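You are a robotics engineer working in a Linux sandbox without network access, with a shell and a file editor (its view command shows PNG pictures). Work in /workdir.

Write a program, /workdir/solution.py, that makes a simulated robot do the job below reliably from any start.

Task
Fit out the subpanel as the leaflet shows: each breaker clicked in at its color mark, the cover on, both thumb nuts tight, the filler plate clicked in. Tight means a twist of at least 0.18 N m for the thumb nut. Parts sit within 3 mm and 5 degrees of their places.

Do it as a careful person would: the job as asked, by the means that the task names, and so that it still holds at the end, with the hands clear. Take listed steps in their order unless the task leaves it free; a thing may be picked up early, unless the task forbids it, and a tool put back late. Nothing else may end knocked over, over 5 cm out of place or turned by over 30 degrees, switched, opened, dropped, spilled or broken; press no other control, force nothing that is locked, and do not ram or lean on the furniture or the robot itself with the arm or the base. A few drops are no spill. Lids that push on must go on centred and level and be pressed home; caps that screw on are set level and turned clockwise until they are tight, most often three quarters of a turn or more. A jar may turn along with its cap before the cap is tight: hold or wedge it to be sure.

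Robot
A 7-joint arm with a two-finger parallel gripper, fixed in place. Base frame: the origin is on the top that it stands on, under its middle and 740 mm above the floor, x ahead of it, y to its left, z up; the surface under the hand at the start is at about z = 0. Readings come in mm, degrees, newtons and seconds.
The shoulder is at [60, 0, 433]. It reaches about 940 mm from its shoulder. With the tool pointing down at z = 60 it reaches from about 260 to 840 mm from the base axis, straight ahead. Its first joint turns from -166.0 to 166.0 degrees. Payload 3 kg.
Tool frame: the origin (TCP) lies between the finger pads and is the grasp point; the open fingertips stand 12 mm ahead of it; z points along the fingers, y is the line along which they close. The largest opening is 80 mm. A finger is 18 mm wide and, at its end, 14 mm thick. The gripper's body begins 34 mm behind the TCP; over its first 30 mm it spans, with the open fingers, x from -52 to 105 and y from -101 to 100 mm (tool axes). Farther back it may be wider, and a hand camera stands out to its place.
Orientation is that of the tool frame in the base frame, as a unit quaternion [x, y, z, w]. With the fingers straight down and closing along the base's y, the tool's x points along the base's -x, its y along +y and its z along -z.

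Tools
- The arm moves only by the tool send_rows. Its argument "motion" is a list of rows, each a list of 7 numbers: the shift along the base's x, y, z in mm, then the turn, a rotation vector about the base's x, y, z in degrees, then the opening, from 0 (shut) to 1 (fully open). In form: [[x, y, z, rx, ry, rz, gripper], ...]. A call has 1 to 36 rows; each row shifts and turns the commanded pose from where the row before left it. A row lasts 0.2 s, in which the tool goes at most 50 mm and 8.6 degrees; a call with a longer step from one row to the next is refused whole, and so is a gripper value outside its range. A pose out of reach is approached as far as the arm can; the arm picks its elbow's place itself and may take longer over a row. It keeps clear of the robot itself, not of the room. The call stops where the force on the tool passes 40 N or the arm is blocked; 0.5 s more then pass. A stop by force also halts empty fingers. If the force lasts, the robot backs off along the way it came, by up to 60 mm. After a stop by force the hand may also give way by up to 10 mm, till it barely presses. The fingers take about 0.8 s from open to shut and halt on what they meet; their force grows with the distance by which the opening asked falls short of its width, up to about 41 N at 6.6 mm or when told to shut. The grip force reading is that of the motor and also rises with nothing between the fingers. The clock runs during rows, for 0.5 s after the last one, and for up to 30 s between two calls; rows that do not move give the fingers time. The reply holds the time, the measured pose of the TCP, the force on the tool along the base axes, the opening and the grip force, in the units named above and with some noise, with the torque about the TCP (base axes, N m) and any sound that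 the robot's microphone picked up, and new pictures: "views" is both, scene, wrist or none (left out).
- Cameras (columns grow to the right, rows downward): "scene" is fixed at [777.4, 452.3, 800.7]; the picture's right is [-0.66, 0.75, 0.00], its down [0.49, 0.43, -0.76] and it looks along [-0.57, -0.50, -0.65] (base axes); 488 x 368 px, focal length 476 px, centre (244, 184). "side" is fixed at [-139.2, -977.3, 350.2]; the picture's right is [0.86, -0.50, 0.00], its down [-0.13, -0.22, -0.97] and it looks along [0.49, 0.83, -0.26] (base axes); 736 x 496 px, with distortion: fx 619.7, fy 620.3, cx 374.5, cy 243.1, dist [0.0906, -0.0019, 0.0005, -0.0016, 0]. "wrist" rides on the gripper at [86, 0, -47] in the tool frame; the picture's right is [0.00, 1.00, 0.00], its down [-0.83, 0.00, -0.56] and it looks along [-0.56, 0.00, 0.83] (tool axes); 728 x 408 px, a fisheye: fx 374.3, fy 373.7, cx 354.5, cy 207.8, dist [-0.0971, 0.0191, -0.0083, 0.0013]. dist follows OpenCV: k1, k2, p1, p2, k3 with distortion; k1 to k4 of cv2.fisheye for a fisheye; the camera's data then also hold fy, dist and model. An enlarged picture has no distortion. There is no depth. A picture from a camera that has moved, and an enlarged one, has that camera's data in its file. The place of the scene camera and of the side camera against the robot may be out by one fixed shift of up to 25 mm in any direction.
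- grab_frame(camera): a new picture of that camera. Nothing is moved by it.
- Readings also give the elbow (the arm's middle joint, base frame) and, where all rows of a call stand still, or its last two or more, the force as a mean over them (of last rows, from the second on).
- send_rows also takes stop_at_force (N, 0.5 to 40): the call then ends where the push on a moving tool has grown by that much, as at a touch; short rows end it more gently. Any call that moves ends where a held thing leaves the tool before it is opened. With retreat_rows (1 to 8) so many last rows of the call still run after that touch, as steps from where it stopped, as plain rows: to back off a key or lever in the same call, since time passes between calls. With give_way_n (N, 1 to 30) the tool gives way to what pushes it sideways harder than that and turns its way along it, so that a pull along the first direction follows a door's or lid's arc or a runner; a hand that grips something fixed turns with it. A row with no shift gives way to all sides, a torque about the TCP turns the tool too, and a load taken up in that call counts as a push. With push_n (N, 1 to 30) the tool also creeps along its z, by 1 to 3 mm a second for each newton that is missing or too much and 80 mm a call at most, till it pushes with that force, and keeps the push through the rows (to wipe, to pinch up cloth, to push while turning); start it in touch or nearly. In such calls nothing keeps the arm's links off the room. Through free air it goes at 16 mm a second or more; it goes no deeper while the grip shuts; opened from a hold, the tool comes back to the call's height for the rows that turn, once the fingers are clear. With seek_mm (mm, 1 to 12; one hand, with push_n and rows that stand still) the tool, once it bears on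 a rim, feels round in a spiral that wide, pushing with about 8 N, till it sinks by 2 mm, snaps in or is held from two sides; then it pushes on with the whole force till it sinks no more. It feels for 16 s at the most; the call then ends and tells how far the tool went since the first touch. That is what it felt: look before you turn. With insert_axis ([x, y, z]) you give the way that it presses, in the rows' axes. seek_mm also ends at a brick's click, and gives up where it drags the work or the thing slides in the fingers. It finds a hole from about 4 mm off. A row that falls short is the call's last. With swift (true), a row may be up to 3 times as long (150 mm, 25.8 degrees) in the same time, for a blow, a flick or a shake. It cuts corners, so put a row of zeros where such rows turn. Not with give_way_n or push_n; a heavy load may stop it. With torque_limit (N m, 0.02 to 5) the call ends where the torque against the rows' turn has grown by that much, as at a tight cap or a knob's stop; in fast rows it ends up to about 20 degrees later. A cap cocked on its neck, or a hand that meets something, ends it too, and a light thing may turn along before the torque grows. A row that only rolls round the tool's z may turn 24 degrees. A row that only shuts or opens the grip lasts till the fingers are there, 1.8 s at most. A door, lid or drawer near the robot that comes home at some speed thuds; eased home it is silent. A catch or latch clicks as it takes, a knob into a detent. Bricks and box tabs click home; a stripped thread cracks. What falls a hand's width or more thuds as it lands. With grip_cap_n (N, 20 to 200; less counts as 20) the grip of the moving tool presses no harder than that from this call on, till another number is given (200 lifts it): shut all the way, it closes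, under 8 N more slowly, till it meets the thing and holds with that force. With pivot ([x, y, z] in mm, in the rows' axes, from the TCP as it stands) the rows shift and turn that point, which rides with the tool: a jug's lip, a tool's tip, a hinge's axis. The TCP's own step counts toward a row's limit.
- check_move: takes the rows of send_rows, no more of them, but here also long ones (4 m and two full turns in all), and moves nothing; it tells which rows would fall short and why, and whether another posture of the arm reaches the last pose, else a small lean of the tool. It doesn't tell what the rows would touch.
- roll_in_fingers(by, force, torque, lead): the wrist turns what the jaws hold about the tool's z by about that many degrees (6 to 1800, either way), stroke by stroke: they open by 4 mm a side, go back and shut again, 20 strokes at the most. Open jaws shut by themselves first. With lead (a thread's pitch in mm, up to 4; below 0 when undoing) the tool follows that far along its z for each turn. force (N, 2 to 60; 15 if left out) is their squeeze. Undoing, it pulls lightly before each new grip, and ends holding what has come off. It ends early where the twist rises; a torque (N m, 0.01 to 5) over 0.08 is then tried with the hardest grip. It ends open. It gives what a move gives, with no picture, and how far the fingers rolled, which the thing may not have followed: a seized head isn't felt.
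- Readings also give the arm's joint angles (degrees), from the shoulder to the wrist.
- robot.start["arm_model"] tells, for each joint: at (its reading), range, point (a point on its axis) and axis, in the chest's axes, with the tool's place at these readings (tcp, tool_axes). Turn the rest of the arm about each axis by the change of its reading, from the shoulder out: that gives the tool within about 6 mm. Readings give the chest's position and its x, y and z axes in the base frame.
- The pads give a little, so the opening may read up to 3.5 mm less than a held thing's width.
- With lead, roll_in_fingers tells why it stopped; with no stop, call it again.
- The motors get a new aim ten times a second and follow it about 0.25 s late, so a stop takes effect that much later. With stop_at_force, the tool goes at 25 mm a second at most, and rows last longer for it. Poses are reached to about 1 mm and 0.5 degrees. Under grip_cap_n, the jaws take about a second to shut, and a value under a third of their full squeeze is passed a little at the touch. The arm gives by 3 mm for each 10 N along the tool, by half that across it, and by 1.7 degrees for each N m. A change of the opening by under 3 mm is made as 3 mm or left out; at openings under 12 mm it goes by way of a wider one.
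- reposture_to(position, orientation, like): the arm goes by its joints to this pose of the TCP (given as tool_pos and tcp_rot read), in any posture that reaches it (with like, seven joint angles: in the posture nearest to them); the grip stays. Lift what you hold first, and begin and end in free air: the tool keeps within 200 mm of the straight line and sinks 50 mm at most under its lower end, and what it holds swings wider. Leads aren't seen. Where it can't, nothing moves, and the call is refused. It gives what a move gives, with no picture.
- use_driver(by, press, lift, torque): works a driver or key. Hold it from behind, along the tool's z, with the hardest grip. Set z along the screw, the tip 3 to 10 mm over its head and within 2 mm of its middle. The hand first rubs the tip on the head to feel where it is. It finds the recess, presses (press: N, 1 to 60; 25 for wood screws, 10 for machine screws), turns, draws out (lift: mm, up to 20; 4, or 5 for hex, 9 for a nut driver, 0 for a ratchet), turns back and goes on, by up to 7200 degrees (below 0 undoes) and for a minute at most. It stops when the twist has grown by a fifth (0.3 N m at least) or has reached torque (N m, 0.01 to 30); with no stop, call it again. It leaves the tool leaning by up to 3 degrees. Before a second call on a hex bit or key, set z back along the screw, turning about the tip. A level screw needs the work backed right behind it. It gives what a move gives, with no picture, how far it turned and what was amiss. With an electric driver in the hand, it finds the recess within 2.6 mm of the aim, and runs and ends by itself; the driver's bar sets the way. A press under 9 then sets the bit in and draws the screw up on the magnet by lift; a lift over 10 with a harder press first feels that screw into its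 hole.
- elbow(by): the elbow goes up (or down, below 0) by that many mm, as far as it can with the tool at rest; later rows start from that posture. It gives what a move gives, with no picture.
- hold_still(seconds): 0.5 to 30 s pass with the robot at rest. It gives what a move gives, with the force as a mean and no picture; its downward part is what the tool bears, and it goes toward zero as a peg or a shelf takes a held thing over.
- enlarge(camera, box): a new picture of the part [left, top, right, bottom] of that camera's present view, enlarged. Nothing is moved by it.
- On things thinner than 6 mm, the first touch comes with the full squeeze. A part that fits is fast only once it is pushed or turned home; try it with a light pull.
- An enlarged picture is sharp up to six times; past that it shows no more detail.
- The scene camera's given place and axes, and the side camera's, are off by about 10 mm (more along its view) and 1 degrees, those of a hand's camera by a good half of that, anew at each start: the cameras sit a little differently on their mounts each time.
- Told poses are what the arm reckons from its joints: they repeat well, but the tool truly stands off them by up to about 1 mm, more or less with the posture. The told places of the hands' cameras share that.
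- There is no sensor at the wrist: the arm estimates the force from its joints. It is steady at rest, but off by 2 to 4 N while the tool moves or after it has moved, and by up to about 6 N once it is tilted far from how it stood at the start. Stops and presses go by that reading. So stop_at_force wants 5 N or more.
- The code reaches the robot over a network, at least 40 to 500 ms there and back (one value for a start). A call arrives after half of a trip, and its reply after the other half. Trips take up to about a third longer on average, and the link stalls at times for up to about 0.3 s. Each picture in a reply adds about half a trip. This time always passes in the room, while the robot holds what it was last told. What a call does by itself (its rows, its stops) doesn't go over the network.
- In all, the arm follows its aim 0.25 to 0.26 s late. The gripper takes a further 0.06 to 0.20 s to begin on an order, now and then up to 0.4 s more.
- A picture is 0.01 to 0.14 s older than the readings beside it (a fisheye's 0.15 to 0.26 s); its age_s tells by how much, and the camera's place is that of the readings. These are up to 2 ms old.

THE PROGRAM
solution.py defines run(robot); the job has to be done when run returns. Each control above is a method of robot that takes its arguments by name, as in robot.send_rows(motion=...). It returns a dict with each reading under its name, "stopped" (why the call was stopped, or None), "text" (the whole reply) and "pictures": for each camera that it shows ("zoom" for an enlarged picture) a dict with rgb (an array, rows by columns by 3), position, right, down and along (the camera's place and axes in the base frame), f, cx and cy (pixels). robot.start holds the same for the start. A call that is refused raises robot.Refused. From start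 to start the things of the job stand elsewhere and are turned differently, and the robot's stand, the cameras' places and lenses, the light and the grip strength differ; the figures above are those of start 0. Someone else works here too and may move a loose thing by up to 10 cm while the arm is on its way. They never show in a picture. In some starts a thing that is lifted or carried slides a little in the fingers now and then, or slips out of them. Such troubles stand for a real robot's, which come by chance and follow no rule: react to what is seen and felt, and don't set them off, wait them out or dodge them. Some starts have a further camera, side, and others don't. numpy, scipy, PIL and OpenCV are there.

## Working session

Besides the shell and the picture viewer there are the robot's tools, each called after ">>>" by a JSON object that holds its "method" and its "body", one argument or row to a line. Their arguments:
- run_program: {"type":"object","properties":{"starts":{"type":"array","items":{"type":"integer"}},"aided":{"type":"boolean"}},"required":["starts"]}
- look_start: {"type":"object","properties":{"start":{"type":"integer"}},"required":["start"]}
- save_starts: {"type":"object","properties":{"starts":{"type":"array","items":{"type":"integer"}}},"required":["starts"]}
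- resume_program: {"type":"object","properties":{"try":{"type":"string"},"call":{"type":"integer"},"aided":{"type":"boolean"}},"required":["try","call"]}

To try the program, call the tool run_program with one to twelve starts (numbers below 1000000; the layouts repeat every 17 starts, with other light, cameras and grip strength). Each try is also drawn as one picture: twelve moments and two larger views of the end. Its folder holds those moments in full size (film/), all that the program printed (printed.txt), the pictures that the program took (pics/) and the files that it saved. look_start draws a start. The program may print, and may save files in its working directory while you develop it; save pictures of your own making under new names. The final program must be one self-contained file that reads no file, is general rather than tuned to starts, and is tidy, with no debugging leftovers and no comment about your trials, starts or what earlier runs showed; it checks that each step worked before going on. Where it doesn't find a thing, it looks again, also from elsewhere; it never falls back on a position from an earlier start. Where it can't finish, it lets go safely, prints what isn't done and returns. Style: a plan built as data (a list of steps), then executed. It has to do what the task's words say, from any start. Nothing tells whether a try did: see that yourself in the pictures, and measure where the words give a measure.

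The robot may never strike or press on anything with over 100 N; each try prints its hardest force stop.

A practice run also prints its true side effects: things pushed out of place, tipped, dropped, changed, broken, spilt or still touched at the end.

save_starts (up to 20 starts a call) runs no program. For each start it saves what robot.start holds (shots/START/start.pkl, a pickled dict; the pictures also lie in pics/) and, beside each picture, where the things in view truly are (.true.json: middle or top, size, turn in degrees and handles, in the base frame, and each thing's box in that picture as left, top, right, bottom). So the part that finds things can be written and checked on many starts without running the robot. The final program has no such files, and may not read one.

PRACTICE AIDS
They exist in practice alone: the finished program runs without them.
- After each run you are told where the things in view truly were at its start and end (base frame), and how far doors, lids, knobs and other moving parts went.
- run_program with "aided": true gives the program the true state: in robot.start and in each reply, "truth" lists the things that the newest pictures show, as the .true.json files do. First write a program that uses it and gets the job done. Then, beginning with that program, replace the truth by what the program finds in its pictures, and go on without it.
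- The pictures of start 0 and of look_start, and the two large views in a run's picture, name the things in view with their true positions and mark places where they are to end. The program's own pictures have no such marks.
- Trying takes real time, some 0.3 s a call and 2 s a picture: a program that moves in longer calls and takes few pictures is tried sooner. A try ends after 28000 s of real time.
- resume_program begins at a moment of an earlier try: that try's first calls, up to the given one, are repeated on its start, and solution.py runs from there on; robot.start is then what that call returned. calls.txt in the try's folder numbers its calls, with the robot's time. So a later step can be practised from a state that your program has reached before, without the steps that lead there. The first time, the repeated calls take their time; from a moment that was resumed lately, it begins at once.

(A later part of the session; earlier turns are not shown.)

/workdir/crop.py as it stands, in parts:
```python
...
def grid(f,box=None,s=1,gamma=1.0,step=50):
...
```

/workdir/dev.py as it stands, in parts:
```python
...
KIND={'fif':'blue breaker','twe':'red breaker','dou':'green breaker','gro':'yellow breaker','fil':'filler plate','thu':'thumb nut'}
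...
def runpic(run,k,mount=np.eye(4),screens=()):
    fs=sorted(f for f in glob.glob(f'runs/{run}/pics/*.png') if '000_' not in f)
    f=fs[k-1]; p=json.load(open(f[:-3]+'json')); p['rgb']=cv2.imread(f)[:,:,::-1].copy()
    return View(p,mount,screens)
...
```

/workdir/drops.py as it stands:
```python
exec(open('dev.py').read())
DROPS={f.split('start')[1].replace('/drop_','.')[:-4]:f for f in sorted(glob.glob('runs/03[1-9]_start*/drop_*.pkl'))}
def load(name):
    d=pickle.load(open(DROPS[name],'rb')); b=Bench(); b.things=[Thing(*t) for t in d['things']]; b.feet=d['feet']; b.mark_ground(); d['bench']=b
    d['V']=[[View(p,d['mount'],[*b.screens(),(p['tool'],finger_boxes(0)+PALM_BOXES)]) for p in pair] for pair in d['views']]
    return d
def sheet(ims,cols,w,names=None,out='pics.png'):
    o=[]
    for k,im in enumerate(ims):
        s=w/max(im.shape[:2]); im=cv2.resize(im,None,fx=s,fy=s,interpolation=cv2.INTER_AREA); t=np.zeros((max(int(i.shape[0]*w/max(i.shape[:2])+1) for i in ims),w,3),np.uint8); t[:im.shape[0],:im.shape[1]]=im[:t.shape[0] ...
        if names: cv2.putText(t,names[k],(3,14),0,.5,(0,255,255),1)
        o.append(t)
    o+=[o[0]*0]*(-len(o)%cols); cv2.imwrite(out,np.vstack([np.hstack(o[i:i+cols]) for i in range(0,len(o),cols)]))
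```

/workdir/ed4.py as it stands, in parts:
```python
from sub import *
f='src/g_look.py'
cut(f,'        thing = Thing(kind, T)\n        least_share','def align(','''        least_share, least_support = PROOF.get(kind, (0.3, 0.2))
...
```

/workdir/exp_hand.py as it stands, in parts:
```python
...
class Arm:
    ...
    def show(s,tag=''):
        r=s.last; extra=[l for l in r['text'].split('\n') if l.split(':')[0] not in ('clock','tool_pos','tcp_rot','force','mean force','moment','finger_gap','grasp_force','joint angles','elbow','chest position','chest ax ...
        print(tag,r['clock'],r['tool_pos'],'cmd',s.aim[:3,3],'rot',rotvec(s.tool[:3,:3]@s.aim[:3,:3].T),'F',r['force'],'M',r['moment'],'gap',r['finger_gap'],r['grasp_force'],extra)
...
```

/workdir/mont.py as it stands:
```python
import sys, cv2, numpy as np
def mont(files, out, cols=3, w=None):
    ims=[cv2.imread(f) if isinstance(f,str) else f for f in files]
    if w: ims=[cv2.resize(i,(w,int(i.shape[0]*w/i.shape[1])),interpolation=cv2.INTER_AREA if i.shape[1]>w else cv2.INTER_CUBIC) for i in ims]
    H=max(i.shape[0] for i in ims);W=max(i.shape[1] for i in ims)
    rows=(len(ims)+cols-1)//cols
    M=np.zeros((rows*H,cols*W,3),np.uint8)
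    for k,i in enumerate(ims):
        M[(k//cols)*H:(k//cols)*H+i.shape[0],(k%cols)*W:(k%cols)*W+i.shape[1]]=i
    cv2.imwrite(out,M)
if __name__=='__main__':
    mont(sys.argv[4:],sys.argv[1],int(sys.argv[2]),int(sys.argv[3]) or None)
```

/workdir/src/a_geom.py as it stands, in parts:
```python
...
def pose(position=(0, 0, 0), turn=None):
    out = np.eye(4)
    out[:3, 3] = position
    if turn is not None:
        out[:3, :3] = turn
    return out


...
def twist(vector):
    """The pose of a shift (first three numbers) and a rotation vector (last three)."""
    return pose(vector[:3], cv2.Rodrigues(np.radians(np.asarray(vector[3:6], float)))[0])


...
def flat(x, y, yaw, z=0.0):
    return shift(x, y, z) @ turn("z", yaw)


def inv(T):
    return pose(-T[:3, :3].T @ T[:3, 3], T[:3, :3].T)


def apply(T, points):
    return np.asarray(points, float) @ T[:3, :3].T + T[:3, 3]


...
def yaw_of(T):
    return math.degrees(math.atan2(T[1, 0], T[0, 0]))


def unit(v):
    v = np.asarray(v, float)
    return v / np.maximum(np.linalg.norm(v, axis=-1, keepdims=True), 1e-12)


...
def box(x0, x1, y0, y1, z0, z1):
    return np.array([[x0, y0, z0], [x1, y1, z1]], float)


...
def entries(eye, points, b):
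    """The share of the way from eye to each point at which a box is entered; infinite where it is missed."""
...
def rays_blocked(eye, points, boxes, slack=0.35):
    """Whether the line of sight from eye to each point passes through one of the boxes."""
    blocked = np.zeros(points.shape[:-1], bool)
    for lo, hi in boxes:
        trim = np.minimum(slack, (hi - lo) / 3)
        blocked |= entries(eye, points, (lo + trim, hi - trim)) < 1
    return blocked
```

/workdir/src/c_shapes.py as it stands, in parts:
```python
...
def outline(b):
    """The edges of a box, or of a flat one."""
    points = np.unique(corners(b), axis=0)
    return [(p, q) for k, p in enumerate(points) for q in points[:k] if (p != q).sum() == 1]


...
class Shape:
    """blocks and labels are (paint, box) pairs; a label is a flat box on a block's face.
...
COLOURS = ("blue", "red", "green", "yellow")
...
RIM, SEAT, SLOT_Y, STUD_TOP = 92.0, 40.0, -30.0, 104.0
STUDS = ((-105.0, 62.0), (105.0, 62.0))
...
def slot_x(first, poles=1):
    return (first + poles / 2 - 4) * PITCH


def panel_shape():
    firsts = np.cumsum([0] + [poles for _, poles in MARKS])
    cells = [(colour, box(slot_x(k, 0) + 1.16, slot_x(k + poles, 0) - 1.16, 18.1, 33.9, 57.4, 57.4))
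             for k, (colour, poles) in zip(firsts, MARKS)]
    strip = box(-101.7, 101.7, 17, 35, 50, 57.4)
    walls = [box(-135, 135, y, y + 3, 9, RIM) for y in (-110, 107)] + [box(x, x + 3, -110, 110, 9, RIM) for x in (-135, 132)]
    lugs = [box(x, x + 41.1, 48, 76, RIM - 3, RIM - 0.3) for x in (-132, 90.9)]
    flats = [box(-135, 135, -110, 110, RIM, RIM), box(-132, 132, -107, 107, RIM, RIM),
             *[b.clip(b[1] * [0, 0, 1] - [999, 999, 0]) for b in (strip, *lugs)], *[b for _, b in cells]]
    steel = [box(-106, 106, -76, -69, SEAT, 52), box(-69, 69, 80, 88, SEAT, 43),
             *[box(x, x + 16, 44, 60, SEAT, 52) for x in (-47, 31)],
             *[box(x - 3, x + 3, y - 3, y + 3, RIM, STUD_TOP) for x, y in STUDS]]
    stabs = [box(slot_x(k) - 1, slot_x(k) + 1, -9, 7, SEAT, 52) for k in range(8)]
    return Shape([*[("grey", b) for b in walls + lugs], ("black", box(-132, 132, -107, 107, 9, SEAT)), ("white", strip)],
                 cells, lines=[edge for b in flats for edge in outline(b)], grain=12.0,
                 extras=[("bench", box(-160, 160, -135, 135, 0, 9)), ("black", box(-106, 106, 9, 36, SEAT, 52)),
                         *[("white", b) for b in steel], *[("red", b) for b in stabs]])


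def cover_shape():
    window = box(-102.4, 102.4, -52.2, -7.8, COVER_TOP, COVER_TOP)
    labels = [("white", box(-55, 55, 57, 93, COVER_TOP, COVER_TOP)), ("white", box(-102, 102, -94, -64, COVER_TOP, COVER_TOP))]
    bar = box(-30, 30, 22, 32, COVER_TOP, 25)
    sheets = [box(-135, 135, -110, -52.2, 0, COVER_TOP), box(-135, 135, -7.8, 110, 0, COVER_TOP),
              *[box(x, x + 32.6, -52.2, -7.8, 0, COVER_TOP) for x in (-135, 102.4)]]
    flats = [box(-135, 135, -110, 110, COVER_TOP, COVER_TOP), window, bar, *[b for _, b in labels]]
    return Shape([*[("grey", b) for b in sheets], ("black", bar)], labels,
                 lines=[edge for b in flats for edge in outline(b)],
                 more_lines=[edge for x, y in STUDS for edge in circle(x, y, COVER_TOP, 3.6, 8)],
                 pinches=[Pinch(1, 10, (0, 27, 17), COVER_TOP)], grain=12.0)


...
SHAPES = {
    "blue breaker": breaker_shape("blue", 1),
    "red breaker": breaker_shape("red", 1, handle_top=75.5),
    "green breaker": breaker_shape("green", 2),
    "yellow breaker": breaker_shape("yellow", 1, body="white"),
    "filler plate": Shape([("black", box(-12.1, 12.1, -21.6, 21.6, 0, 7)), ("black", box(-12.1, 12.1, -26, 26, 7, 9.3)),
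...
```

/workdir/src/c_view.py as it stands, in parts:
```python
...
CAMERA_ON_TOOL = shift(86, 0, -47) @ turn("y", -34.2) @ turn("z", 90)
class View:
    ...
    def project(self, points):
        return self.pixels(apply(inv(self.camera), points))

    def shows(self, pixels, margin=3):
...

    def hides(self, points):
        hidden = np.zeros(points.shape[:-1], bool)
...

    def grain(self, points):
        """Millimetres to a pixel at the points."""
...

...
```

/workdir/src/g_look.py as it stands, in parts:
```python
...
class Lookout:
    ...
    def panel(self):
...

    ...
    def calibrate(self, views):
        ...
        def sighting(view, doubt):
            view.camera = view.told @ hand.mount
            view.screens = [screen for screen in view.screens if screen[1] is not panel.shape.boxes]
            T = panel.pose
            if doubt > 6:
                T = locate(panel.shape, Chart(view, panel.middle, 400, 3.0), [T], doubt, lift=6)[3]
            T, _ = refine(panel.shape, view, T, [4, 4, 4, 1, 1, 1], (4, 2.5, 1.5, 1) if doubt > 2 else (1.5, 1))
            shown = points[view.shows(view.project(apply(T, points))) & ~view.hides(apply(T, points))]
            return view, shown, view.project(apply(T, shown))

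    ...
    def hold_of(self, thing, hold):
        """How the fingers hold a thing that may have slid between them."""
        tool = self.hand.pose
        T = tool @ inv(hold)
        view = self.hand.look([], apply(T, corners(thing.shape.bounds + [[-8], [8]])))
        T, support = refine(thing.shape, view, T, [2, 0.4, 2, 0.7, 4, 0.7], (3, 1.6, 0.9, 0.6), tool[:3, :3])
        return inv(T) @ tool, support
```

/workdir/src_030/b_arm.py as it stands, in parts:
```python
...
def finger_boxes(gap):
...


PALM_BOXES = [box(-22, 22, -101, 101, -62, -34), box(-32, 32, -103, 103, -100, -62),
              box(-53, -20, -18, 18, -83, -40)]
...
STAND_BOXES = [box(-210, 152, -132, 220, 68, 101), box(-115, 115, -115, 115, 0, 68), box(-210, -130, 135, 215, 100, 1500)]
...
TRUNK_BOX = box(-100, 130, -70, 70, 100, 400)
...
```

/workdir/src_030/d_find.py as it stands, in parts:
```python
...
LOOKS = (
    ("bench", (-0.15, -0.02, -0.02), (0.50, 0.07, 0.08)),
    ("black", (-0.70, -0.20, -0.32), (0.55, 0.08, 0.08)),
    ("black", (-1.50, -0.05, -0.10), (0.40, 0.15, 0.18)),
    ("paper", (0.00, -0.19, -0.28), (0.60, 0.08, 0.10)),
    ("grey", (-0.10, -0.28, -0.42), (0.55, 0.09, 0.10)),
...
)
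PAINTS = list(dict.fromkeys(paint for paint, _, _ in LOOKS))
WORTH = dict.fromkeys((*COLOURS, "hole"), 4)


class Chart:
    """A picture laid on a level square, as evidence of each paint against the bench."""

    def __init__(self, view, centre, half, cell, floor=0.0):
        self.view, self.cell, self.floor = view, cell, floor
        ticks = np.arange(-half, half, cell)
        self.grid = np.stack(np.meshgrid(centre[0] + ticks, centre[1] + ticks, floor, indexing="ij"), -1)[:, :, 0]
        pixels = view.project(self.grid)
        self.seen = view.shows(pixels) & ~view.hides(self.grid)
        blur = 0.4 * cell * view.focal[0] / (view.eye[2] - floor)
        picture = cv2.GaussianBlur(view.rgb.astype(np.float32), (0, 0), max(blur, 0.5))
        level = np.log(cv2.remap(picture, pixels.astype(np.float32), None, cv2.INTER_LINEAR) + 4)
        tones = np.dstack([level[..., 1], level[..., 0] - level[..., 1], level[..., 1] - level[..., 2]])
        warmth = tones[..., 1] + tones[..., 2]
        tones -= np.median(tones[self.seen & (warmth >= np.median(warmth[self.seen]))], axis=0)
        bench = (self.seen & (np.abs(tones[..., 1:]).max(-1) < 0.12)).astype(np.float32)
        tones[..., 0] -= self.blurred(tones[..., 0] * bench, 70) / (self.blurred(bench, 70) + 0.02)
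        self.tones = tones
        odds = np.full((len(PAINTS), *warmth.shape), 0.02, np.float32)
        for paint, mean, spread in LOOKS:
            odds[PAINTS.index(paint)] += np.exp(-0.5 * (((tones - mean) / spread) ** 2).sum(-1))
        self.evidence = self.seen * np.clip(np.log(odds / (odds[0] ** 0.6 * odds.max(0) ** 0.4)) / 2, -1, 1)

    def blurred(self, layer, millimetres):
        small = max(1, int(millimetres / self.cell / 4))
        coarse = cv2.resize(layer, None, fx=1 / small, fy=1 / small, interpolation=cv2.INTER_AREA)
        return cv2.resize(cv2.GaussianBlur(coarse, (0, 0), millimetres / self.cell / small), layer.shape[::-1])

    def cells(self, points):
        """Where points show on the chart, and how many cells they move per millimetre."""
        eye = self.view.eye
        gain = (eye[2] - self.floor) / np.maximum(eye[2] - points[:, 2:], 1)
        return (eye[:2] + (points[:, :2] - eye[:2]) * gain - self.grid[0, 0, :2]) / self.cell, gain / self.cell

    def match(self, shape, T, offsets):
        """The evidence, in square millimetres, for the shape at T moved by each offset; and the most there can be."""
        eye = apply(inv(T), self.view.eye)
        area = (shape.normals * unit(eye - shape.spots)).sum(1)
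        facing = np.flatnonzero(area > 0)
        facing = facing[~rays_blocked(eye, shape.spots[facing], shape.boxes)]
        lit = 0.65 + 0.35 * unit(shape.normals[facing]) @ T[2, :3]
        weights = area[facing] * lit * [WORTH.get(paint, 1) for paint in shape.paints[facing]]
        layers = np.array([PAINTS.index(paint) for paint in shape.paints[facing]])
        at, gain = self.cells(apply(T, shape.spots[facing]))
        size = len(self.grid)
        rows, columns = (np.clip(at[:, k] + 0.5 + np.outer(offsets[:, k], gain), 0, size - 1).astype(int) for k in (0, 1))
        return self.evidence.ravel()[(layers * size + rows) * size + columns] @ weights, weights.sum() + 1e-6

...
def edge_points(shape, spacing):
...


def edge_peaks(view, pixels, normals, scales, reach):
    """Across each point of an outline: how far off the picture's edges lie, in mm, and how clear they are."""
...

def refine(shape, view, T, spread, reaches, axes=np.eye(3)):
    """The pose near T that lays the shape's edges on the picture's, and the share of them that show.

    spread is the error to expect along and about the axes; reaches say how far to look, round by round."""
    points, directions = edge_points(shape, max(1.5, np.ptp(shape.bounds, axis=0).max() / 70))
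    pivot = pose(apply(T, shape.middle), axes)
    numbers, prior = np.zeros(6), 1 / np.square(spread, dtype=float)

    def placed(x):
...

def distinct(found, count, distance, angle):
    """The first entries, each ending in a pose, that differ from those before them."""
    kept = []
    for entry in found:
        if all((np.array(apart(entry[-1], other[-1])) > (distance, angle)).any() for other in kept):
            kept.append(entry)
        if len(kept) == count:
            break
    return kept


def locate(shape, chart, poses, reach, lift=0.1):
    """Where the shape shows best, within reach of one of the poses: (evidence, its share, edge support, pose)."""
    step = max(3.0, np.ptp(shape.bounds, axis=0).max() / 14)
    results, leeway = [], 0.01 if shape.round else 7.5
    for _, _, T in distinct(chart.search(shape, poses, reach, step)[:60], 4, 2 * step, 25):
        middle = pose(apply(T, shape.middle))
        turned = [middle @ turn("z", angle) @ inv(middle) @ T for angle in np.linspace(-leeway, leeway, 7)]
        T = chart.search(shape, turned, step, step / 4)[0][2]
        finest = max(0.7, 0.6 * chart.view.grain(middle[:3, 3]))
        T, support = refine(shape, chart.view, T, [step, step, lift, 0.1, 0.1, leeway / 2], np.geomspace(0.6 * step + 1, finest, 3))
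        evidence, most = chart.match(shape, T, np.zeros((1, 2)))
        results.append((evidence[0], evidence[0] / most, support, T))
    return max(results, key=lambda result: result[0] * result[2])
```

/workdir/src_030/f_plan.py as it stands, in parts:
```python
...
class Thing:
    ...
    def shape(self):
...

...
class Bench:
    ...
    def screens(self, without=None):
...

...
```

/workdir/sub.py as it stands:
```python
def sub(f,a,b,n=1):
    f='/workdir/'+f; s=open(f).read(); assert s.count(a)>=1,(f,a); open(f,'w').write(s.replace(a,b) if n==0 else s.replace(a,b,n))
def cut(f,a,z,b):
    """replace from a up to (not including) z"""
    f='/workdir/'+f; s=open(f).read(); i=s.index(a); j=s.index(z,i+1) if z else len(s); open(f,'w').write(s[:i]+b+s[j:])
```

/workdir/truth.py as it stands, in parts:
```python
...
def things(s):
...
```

View /workdir/pics.png

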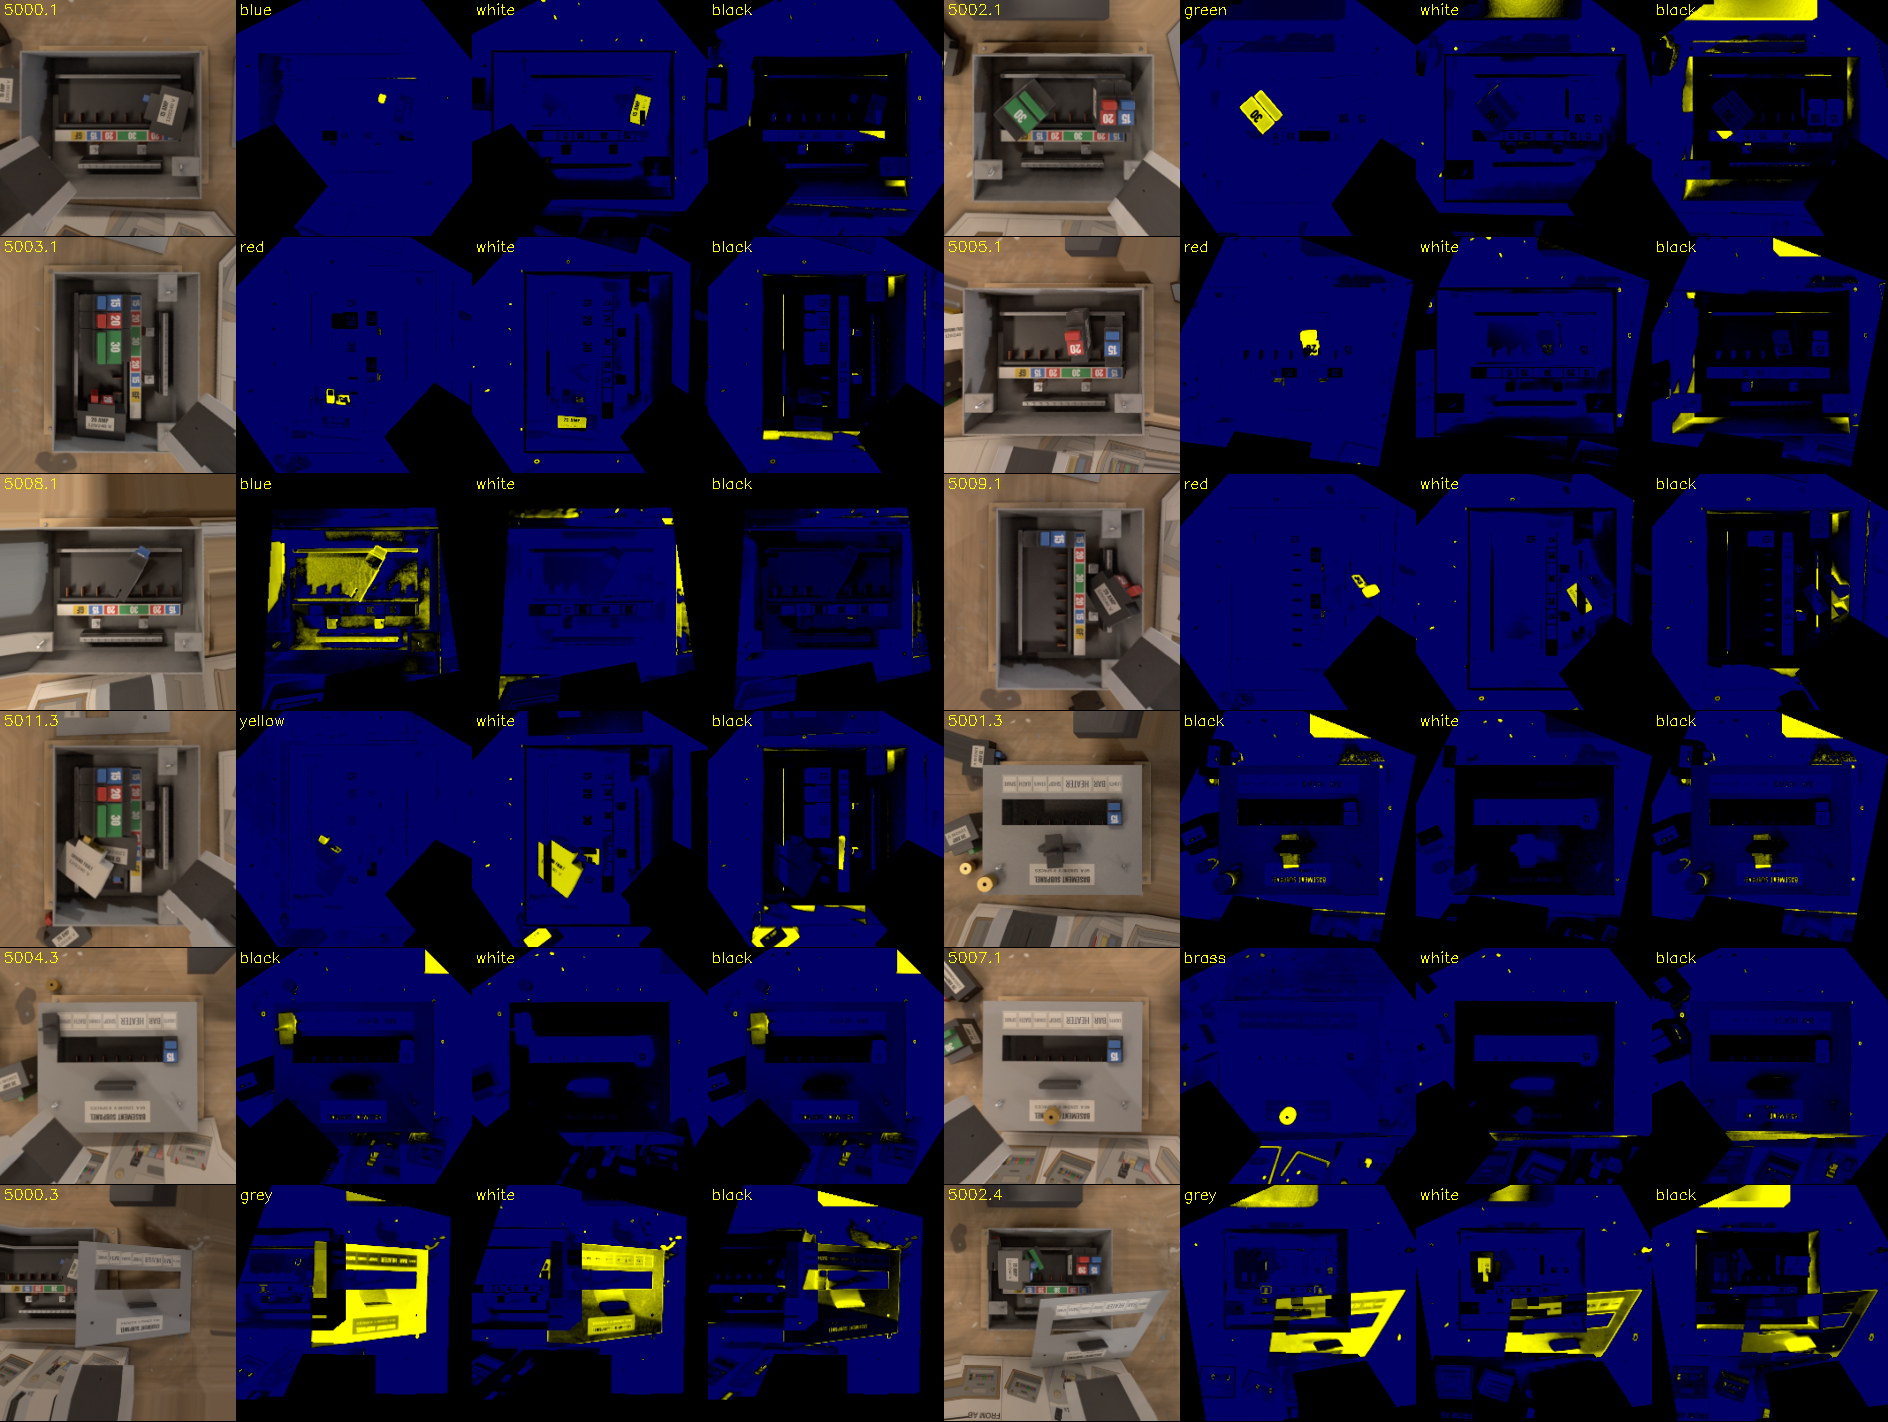

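```bash
cd /workdir && python3 - <<'E'
from sub import *
cut('src/d_find.py','PAINTS = list','    def blurred','''PAINTS = list(dict.fromkeys(paint for paint, _, _ in LOOKS))
SHADES = np.array([next(mean for name, mean, _ in LOOKS if name == paint) for paint in PAINTS]) - LOOKS[0][1]
WORTH = dict.fromkeys((*COLOURS, "hole"), 4)


class Chart:
    """A picture laid on a level square, as evidence of each paint against the bench and the known things."""

    def __init__(self, view, centre, half, cell, floor=0.0, known=()):
        self.view, self.cell, self.floor = view, cell, floor
        ticks = np.arange(-half, half, cell)
        self.grid = np.stack(np.meshgrid(centre[0] + ticks, centre[1] + ticks, floor, indexing="ij"), -1)[:, :, 0]
        pixels = view.project(self.grid)
        surface, behind = self.backdrop(known)
        self.heights = surface[..., 2]
        front = surface + 8 * unit(view.eye - surface) if known else self.grid
        self.seen = view.shows(pixels) & ~view.hides(front) & (behind != PAINTS.index("paper"))
        blur = 0.4 * cell * view.focal[0] / (view.eye[2] - floor)
        picture = cv2.GaussianBlur(view.rgb.astype(np.float32), (0, 0), max(blur, 0.5))
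        level = np.log(cv2.remap(picture, pixels.astype(np.float32), None, cv2.INTER_LINEAR) + 4)
        cast = np.dstack([level[..., 1], level[..., 0] - level[..., 1], level[..., 1] - level[..., 2]]) - SHADES[behind]
        warmth = cast[..., 1] + cast[..., 2]
        if self.seen.any():
            cast -= np.median(cast[self.seen & (warmth >= np.median(warmth[self.seen]))], axis=0)
        plain = (self.seen & (np.abs(cast[..., 1:]).max(-1) < 0.12)).astype(float)
        cast[..., 0] -= self.blurred(cast[..., 0] * plain, 70) / (self.blurred(plain, 70) + 0.02)
        self.tones = np.float32(cast + SHADES[behind])
        odds = np.full((len(PAINTS), *warmth.shape), 0.02, np.float32)
        for paint, mean, spread in LOOKS:
            odds[PAINTS.index(paint)] += np.exp(-0.5 * (((self.tones - mean) / spread) ** 2).sum(-1))
        due = np.array([cv2.dilate(np.uint8(behind == k), np.ones((3, 3))) for k in range(len(PAINTS))])
        due[PAINTS.index("white")] |= due[np.isin(PAINTS, (*COLOURS, "grey"))].max(0)
        expected = (odds * due).max(0)
        self.evidence = self.seen * np.clip(np.log(odds / (expected ** 0.6 * odds.max(0) ** 0.4)) / 2, -1, 1)

    def backdrop(self, known):
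        """For each cell, the point of the bench or of the known things that shows there, and its paint."""
        eye = self.view.eye
        way = np.full(self.grid.shape[:2], eye[2] / (eye[2] - self.floor))
        behind = np.zeros(way.shape, int)
        for thing in known:
            back = inv(thing.pose)
            rays = apply(back, eye), apply(back, self.grid)
            for paint, b in thing.shape.painted:
                entry = entries(*rays, b)
                behind[entry < way] = PAINTS.index(paint)
                way = np.minimum(way, entry)
        return eye + (self.grid - eye) * way[..., None], behind

''')
cut('src/d_find.py','    def cells(self','    def match','''    def cells(self, points):
        """Where points show on the chart, and how many cells they move per millimetre."""
        eye = self.view.eye
        gain = (eye[2] - self.floor) / np.maximum(eye[2] - points[..., 2:], 1)
        return (eye[:2] + (points[..., :2] - eye[:2]) * gain - self.grid[0, 0, :2]) / self.cell, gain / self.cell

    def read(self, layers, points):
        """The evidence of each layer's paint at each point; none where a known thing hides the point."""
        rows, columns = np.moveaxis(np.clip(self.cells(points)[0] + 0.5, 0, len(self.grid) - 1).astype(int), -1, 0)
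        return self.evidence[layers, rows, columns] * (points[..., 2] > self.heights[rows, columns] - 3)

''')
cut('src/d_find.py','        eye = apply(inv(T), self.view.eye)\n        area','        at, gain','''        weights = shown(shape, apply(inv(T), self.view.eye)) * (0.65 + 0.35 * unit(shape.normals) @ T[2, :3])
        facing = np.flatnonzero(weights)
        weights, layers = weights[facing], layers_of(shape)[facing]
''')
sub('src/d_find.py','''

class Chart:''','''

@cache
def layers_of(shape):
    return np.array([PAINTS.index(paint) for paint in shape.paints])


def shown(shape, eye):
    """The area of each of the shape's spots that shows from eye, times its paint's worth."""
    area = np.maximum(0, (shape.normals * unit(eye - shape.spots)).sum(1))
    area[area > 0] *= ~rays_blocked(eye, shape.spots[area > 0], shape.boxes)
    return area * np.array([WORTH.get(paint, 1) for paint in PAINTS])[layers_of(shape)]


class Chart:''')
cut('src/d_find.py','def refine(','def distinct','''def refine(shape, views, T, spread, reaches, axes=np.eye(3)):
    """The pose near T that lays the shape's edges on those in the pictures, and the share of them that show.

    spread is the error to expect along and about the axes; reaches say how far to look, round by round."""
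    points, directions = edge_points(shape, max(1.5, np.ptp(shape.bounds, axis=0).max() / 70))
    pivot = pose(apply(T, shape.middle), axes)
    numbers, prior = np.zeros(6), 1 / np.square(spread, dtype=float)

    def placed(x):
        return pivot @ twist(x) @ inv(pivot) @ T

    def measure(view, reach):
        now = placed(numbers)
        world = apply(now, points)
        clear = (view.shows(view.project(world), 8) & ((world - view.eye) @ view.camera[:3, 2] > 10)
                 & ~view.hides(world) & ~rays_blocked(apply(inv(now), view.eye), points, shape.boxes))
        if clear.sum() < 12:
            return None
        pixels, scales = view.project(world[clear]), 1 / view.grain(world[clear])
        normals = unit(view.project(apply(now, (points + 0.1 * directions)[clear])) - pixels)[:, ::-1] * [1, -1]
        slopes = np.stack([((view.project(apply(placed(numbers + 0.01 * row), points[clear])) - pixels) * normals).sum(1)
                           for row in np.eye(6)], 1) / scales[:, None] / 0.01
        return slopes, *edge_peaks(view, pixels, normals, scales, reach)

    for reach in reaches:
        measured = list(filter(None, (measure(view, reach) for view in views)))
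        if not measured:
            return T, 0.0
        slopes, offsets, clarity = map(np.concatenate, zip(*measured))
        change = np.zeros(6)
        for width in np.geomspace(0.6 * reach, 0.25 * reach, 8):
            pull = clarity * np.exp(-0.5 * ((offsets - (slopes @ change)[:, None]) / width) ** 2)
            total = pull.sum(1)
            wanted, trust = (pull * offsets).sum(1) / (total + 1e-9), total / (total + 0.3)
            weighed = slopes.T * trust / (0.25 + 0.4 * reach) ** 2
            change = np.linalg.solve(weighed @ slopes + np.diag(prior), weighed @ wanted - prior * numbers)
        numbers = numbers + change
    return placed(numbers), trust.mean()


''')
sub('src/d_find.py','refine(shape, chart.view, T,','refine(shape, [chart.view], T,')
sub('src/g_look.py','refine(panel.shape, view, T,','refine(panel.shape, [view], T,')
sub('src/g_look.py','refine(thing.shape, view, T,','refine(thing.shape, [view], T,')
open('src/d_find.py','a').write('''

def locate_freely(shape, charts, region):
    """Where in a box-shaped region the shape shows best in several charts, turned any way:
    (the evidence's share, edge support, pose). Random poses are drawn to the telling paints, then bettered."""
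    chance, size = np.random.default_rng(0), np.ptp(shape.bounds, axis=0).max()
    sides = unit(chance.normal(size=(400, 3)))
    weights = np.array([shown(shape, shape.middle + 400 * side) for side in sides], np.float32)
    spots, layers = shape.spots - shape.middle, layers_of(shape)

    def rate(middles, turns, stride=1):
        used = np.flatnonzero(weights.any(0))[::stride]
        points = np.float32(middles[:, None] + spots[used] @ turns.transpose(0, 2, 1))
        areas = [weights[:, used][(np.einsum("ni,nij->nj", chart.view.eye - middles, turns) @ sides.T).argmax(1)] for chart in charts]
        return sum((chart.read(layers[used], points) * area).sum(1) for chart, area in zip(charts, areas)), np.sum(areas, (0, 2))

    points, draws = chance.uniform(*region, (200000, 3)), []
    for layer in np.unique(layers):
        pull = np.maximum(0, np.mean([chart.read(layer, points) for chart in charts], 0)) ** 6 + 1e-12
        turns = Rotation.random(6000, random_state=chance).as_matrix()
        anchors = np.einsum("nij,nj->ni", turns, chance.choice(spots[layers == layer], len(turns)))
        middles = chance.choice(points, len(turns), p=pull / pull.sum()) - anchors
        best = np.argsort(-rate(middles, turns, 3)[0])[:20]
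        draws.append((middles[best], turns[best]))
    middles, turns = map(np.concatenate, zip(*draws))
    for spread in np.geomspace(1, 0.08, 36):
        steps = chance.normal(0, spread, (2, len(turns), 24, 3)) * np.linspace(0, 1, 24)[:, None]
        moved = (middles[:, None] + steps[0] * size / 12).reshape(-1, 3)
        turned = Rotation.from_rotvec(0.3 * steps[1].reshape(-1, 3)).as_matrix() @ turns.repeat(24, axis=0)
        scores = rate(moved, turned, 2)[0].reshape(-1, 24)
        best = (scores.argmax(1) + 24 * np.arange(len(scores)))[np.argsort(-scores.max(1))[:max(12, len(scores) - 1)]]
        middles, turns = moved[best], turned[best]
    results = []
    for T, in distinct([[pose(middle, R) @ pose(-shape.middle)] for middle, R in zip(middles, turns)], 4, 3, 8):
        T, support = refine(shape, [chart.view for chart in charts], T, [3, 3, 3, 4, 4, 4], (4, 2.5, 1.5, 1))
        evidence, most = rate(apply(T, [shape.middle]), T[None, :3, :3])
        results.append((evidence[0], evidence[0] / most[0], support, T))
    return max(results, key=lambda result: result[0] * result[2])
''')
E
cat > rum.py <<'E'
exec(open('drops.py').read())
NAME={v:k for k,v in KIND.items()}; NAME['cover']='subpanel c'
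def truths(d):
    return [t for t in d['truth'] if t['name'].startswith(NAME[d['kind']]) and 'tilt' in t and not any(k==d['kind'] and np.linalg.norm(apply(T,SHAPES[k].middle)-t['centre'])<6 for k,T,_ in d['things'])]
def find(d):
    h=d['half']; C=[Chart(p[0],d['point'],h+40,h/90,d['point'][2],d['bench'].things) for p in d['V']]
    return locate_freely(SHAPES[d['kind']],C,d['point']*[1,1,0]+box(-h,h,-h,h,0,150))
if __name__=='__main__':
    ims=[];names=[]; out={}
    for n in sys.argv[2:] or DROPS:
        d=load(n); t0=time.process_time(); r=find(d); T=r[-1]; sh=SHAPES[d['kind']]; m=apply(T,sh.middle); out[n]=r
        tr=min(truths(d),key=lambda t:np.linalg.norm(m-t['centre']),default=None)
        print(n,f"{d['kind']:15s} {time.process_time()-t0:4.1f}s ev {r[0]:6.0f} share {r[1]:.2f} sup {r[2]:.2f} tilt {np.degrees(np.arccos(T[2,2])):3.0f}",(tr['tilt'],(m-tr['centre']).round(1)) if tr else None,flush=True)
    pickle.dump(out,open(sys.argv[1],'wb'))
E
export OMP_NUM_THREADS=1 OPENBLAS_NUM_THREADS=1; (python3 rum.py /tmp/a.pkl 5000.1 5000.2 5000.3 5001.1 5001.2 5001.3 5002.1 5002.2 5002.3 5002.4 5003.1 5003.2 5003.3 5003.4 5004.1 5004.2 5004.3 5005.1 5005.2 > /tmp/a.txt 2>&1 & python3 rum.py /tmp/b.pkl 5005.3 5005.4 5007.1 5007.2 5008.1 5008.2 5008.3 5008.4 5009.1 5009.2 5009.3 5009.4 5010.1 5010.2 5010.3 5011.1 5011.2 5011.3 5011.4 > /tmp/b.txt 2>&1; wait); cat /tmp/a.txt /tmp/b.txt
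```

```text
5000.1 blue breaker     7.3s ev   4146 share 0.26 sup 0.36 tilt  95 (94, array([-0. , -0.7,  0.4]))
5000.2 red breaker      7.0s ev   3043 share 0.20 sup 0.34 tilt  73 (69, array([-0.2,  0.5,  2.1]))
5000.3 cover            7.2s ev  91949 share 0.73 sup 0.36 tilt  23 (23, array([ 0.2, -0.3,  1.6]))
5001.1 thumb nut        4.3s ev    389 share 0.21 sup 0.60 tilt 177 (0, array([ 1.2, -0.1, -1.2]))
5001.2 thumb nut        4.1s ev   1584 share 0.88 sup 0.36 tilt 177 (0, array([0.9, 0.7, 0.5]))
5001.3 filler plate     3.7s ev    454 share 0.12 sup 0.12 tilt  19 (0, array([-161.2,  105.5, -111.5]))
5002.1 green breaker   10.2s ev  12564 share 0.46 sup 0.39 tilt  16 (16, array([ 0.5, -1. , -0.4]))
5002.2 red breaker      6.7s ev    687 share 0.06 sup 0.08 tilt 116 (90, array([151.8,   0. , -49.4]))
5002.3 blue breaker     7.0s ev   3557 share 0.21 sup 0.46 tilt  71 (71, array([0.4, 0.6, 1.1]))
5002.4 cover            6.8s ev  57998 share 0.59 sup 0.64 tilt 148 (31, array([ -9.2,  -4.5, -15.6]))
5003.1 red breaker      6.8s ev   4088 share 0.24 sup 0.47 tilt  80 (79, array([-1.2,  0.2,  0.5]))
5003.2 blue breaker     7.0s ev   3118 share 0.18 sup 0.47 tilt  28 (28, array([-0.7, -0.3,  1. ]))
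5003.3 yellow breaker   4.9s ev   1966 share 0.12 sup 0.24 tilt  90 (90, array([-6.4,  0.8, 32.8]))
5003.4 cover            7.3s ev 121360 share 0.88 sup 0.40 tilt   3 (3, array([-0.6, -0. ,  2.2]))
5004.1 thumb nut        4.3s ev    911 share 0.50 sup 0.43 tilt 175 (0, array([-1. ,  0.2, -0.9]))
5004.2 thumb nut        4.0s ev   1573 share 0.88 sup 0.36 tilt 176 (0, array([-0.4,  0.6,  1.2]))
5004.3 filler plate     3.3s ev    467 share 0.13 sup 0.39 tilt 178 (0, array([ -3.2,   0.4, -16.2]))
5005.1 red breaker      6.9s ev   5439 share 0.35 sup 0.25 tilt  16 (11, array([-1.7,  2.8,  1. ]))
5005.2 green breaker    9.0s ev     61 share 0.00 sup 0.21 tilt 152 (90, array([232.4, 128.9, -30. ]))
5005.3 red breaker      7.1s ev   5702 share 0.37 sup 0.32 tilt  10 (11, array([ 0.6, -0. , -1.4]))
5005.4 cover            7.8s ev  83963 share 0.67 sup 0.41 tilt  27 (26, array([1. , 0.5, 1. ]))
5007.1 thumb nut        4.3s ev   1480 share 0.82 sup 0.49 tilt 174 (0, array([-0.5, -0.1,  0.3]))
5007.2 thumb nut        4.4s ev   1609 share 0.91 sup 0.41 tilt 177 (0, array([-0.1,  1.9,  0.6]))
5008.1 blue breaker     7.6s ev   1610 share 0.19 sup 0.30 tilt  90 (90, array([ 0. , -0.8, -2.3]))
5008.2 red breaker      7.3s ev    917 share 0.06 sup 0.16 tilt  88 (90, array([-10.6,   7.4,  -0.9]))
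5008.3 green breaker    9.5s ev   8864 share 0.33 sup 0.31 tilt  69 (69, array([ 0.8, -1.2, -1.9]))
5008.4 cover            6.7s ev 127806 share 0.92 sup 0.35 tilt   0 (0, array([ 0.8,  2.2, -0.6]))
5009.1 red breaker      7.2s ev   5331 share 0.31 sup 0.39 tilt  49 (48, array([0.2, 0.9, 1. ]))
5009.2 green breaker    8.0s ev    538 share 0.04 sup 0.14 tilt 167 (137, array([ -1.3, -64. , -61.2]))
5009.3 red breaker      7.0s ev   4836 share 0.28 sup 0.38 tilt  49 (48, array([0.3, 0.9, 0.7]))
5009.4 cover            6.9s ev  74490 share 0.72 sup 0.64 tilt 157 (23, array([  7.9,   0.5, -16.4]))
5010.1 thumb nut        4.3s ev   1155 share 0.63 sup 0.32 tilt 167 (0, array([197.5, 503.7, -15.8]))
5010.2 thumb nut        4.1s ev   1401 share 0.81 sup 0.50 tilt 179 (0, array([ 87. , 257.4, -12. ]))
5010.3 filler plate     3.5s ev    463 share 0.12 sup 0.46 tilt 161 (0, array([-174.3,  529.1,    8.7]))
5011.1 red breaker      6.9s ev   3442 share 0.20 sup 0.35 tilt  90 (90, array([-3. ,  1. ,  3.1]))
5011.2 blue breaker     7.4s ev   2617 share 0.16 sup 0.36 tilt  91 (91, array([-0.8, -1.5,  2.2]))
5011.3 yellow breaker   5.4s ev   4160 share 0.24 sup 0.35 tilt  79 (79, array([-0.8,  0.1,  0.9]))
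5011.4 cover            7.6s ev  94195 share 0.78 sup 0.27 tilt  24 (24, array([-0.3, -0.4,  1.9]))
```

```bash
cd /workdir && python3 - <<'E'
from sub import *
cut('src/c_shapes.py','    steel = [','\n\ndef cover_shape','''    darks = [box(-132, 132, -107, 107, 9, 11), box(-106, 106, -76, 36, 11, SEAT), box(-106, 106, 9, 36, SEAT, 52)]
    steel = [box(-106, 106, -76, -69, SEAT, 52), box(-69, 69, 80, 88, 11, 43),
             *[box(x, x + 16, 44, 60, 11, 52) for x in (-47, 31)],
             *[box(x - 3, x + 3, y - 3, y + 3, RIM, STUD_TOP) for x, y in STUDS]]
    stabs = [box(slot_x(k) - 1, slot_x(k) + 1, -9, 7, SEAT, 52) for k in range(8)]
    return Shape([*[("grey", b) for b in walls + lugs], *[("black", b) for b in darks], ("white", strip)],
                 cells, lines=[edge for b in flats for edge in outline(b)], grain=12.0,
                 extras=[("bench", box(-160, 160, -135, 135, 0, 9)),
                         *[("white", b) for b in steel], *[("red", b) for b in stabs]])
''')
E
cat > pant.py <<'E'
import sys
src=sys.argv[1]
exec(open('dev.py').read().replace("src/",src+"/"))
for run in sorted(glob.glob('runs/030_start*'))+sorted(glob.glob('runs/031_start*')):
    run=run[5:]; v=runpic(run,1,screens=[(np.eye(4),[*STAND_BOXES,TRUNK_BOX])])
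    tool=v.told@inv(CAMERA_ON_TOOL); v.screens.append((tool,finger_boxes(0)+PALM_BOXES))
    c=Chart(v,v.eye,720,4.); r=locate(SHAPES['panel'],c,[flat(*v.eye[:2],y) for y in range(0,360,12)],400,lift=5)
    print(run[-4:],np.round(r[1:3],2),r[3][:3,3].round(),round(yaw_of(r[3]),1))
E
export OMP_NUM_THREADS=1 OPENBLAS_NUM_THREADS=1; (python3 pant.py src_030 > /tmp/a.txt 2>&1 & python3 pant.py src > /tmp/b.txt 2>&1; wait); paste /tmp/a.txt /tmp/b.txt
```

```text
4012 [0.6  0.35] [307. -36.  11.] -89.8	4012 [0.55 0.39] [307. -36.  11.] -89.9
4013 [0.72 0.23] [ 312. -151.   -5.] -90.1	4013 [0.7  0.24] [ 312. -151.   -5.] -90.2
4014 [0.79 0.3 ] [ 305. -297.   -6.] -90.4	4014 [0.73 0.3 ] [ 305. -297.   -6.] -90.4
4015 [0.74 0.39] [ 310. -143.    4.] -89.5	4015 [0.69 0.39] [ 310. -143.    4.] -89.5
4016 [0.72 0.29] [303. 151.   1.] -89.8	4016 [0.67 0.28] [303. 151.   1.] -89.8
4017 [0.8 0.4] [351. 308.  -2.] 0.0	4017 [0.76 0.4 ] [351. 308.  -2.] 0.1
4018 [0.81 0.32] [ 313. -246.   -4.] -90.3	4018 [0.72 0.36] [ 313. -246.   -4.] -90.1
4019 [0.76 0.36] [ 298. -155.    6.] -90.2	4019 [0.68 0.35] [ 298. -155.    6.] -90.1
4020 [0.73 0.39] [ 307. -149.   -4.] -90.1	4020 [0.66 0.39] [ 307. -149.   -4.] -90.2
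4021 [0.82 0.39] [ 315. -296.  -10.] -90.9	4021 [0.74 0.39] [ 315. -296.   -9.] -91.1
4022 [0.62 0.33] [310. -43.  11.] -90.4	4022 [0.56 0.33] [309. -43.  12.] -90.4
4023 [0.84 0.35] [354. 313.  -2.] 0.8	4023 [0.75 0.39] [354. 312.  -1.] 0.9
5000 [0.72 0.28] [ 295. -302.   -0.] -89.2	5000 [0.69 0.26] [ 295. -302.    1.] -89.1
5001 [0.77 0.33] [ 309. -152.   -5.] -90.0	5001 [0.69 0.31] [ 310. -152.   -5.] -90.2
5002 [0.52 0.32] [303. 152.   5.] -90.1	5002 [0.48 0.32] [303. 152.   5.] -90.1
5003 [0.76 0.28] [341. 313.  -9.] -1.0	5003 [0.7  0.28] [341. 313.  -9.] -1.0
5004 [0.82 0.44] [ 314. -242.  -13.] -89.3	5004 [0.76 0.44] [ 314. -242.  -13.] -89.3
5005 [0.8  0.38] [ 311. -152.   -7.] -91.0	5005 [0.72 0.36] [ 311. -152.   -8.] -91.0
5006 [0.75 0.32] [ 311. -146.    9.] -90.9	5006 [0.7  0.32] [ 311. -146.    9.] -90.9
5007 [0.79 0.37] [ 308. -297.    5.] -89.8	5007 [0.75 0.37] [ 308. -297.    5.] -89.8
5008 [0.7  0.35] [312. -51. -10.] -90.1	5008 [0.63 0.38] [311. -51. -11.] -90.1
5009 [0.72 0.32] [351. 313.  -9.] -0.3	5009 [0.62 0.32] [351. 313.  -9.] -0.3
5010 [0.66 0.36] [313. -47.  -1.] -90.1	5010 [0.62 0.36] [313. -47.  -1.] -90.2
5011 [0.66 0.33] [344. 323.  -6.] 0.1	5011 [0.59 0.33] [344. 323.  -6.] 0.1
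```

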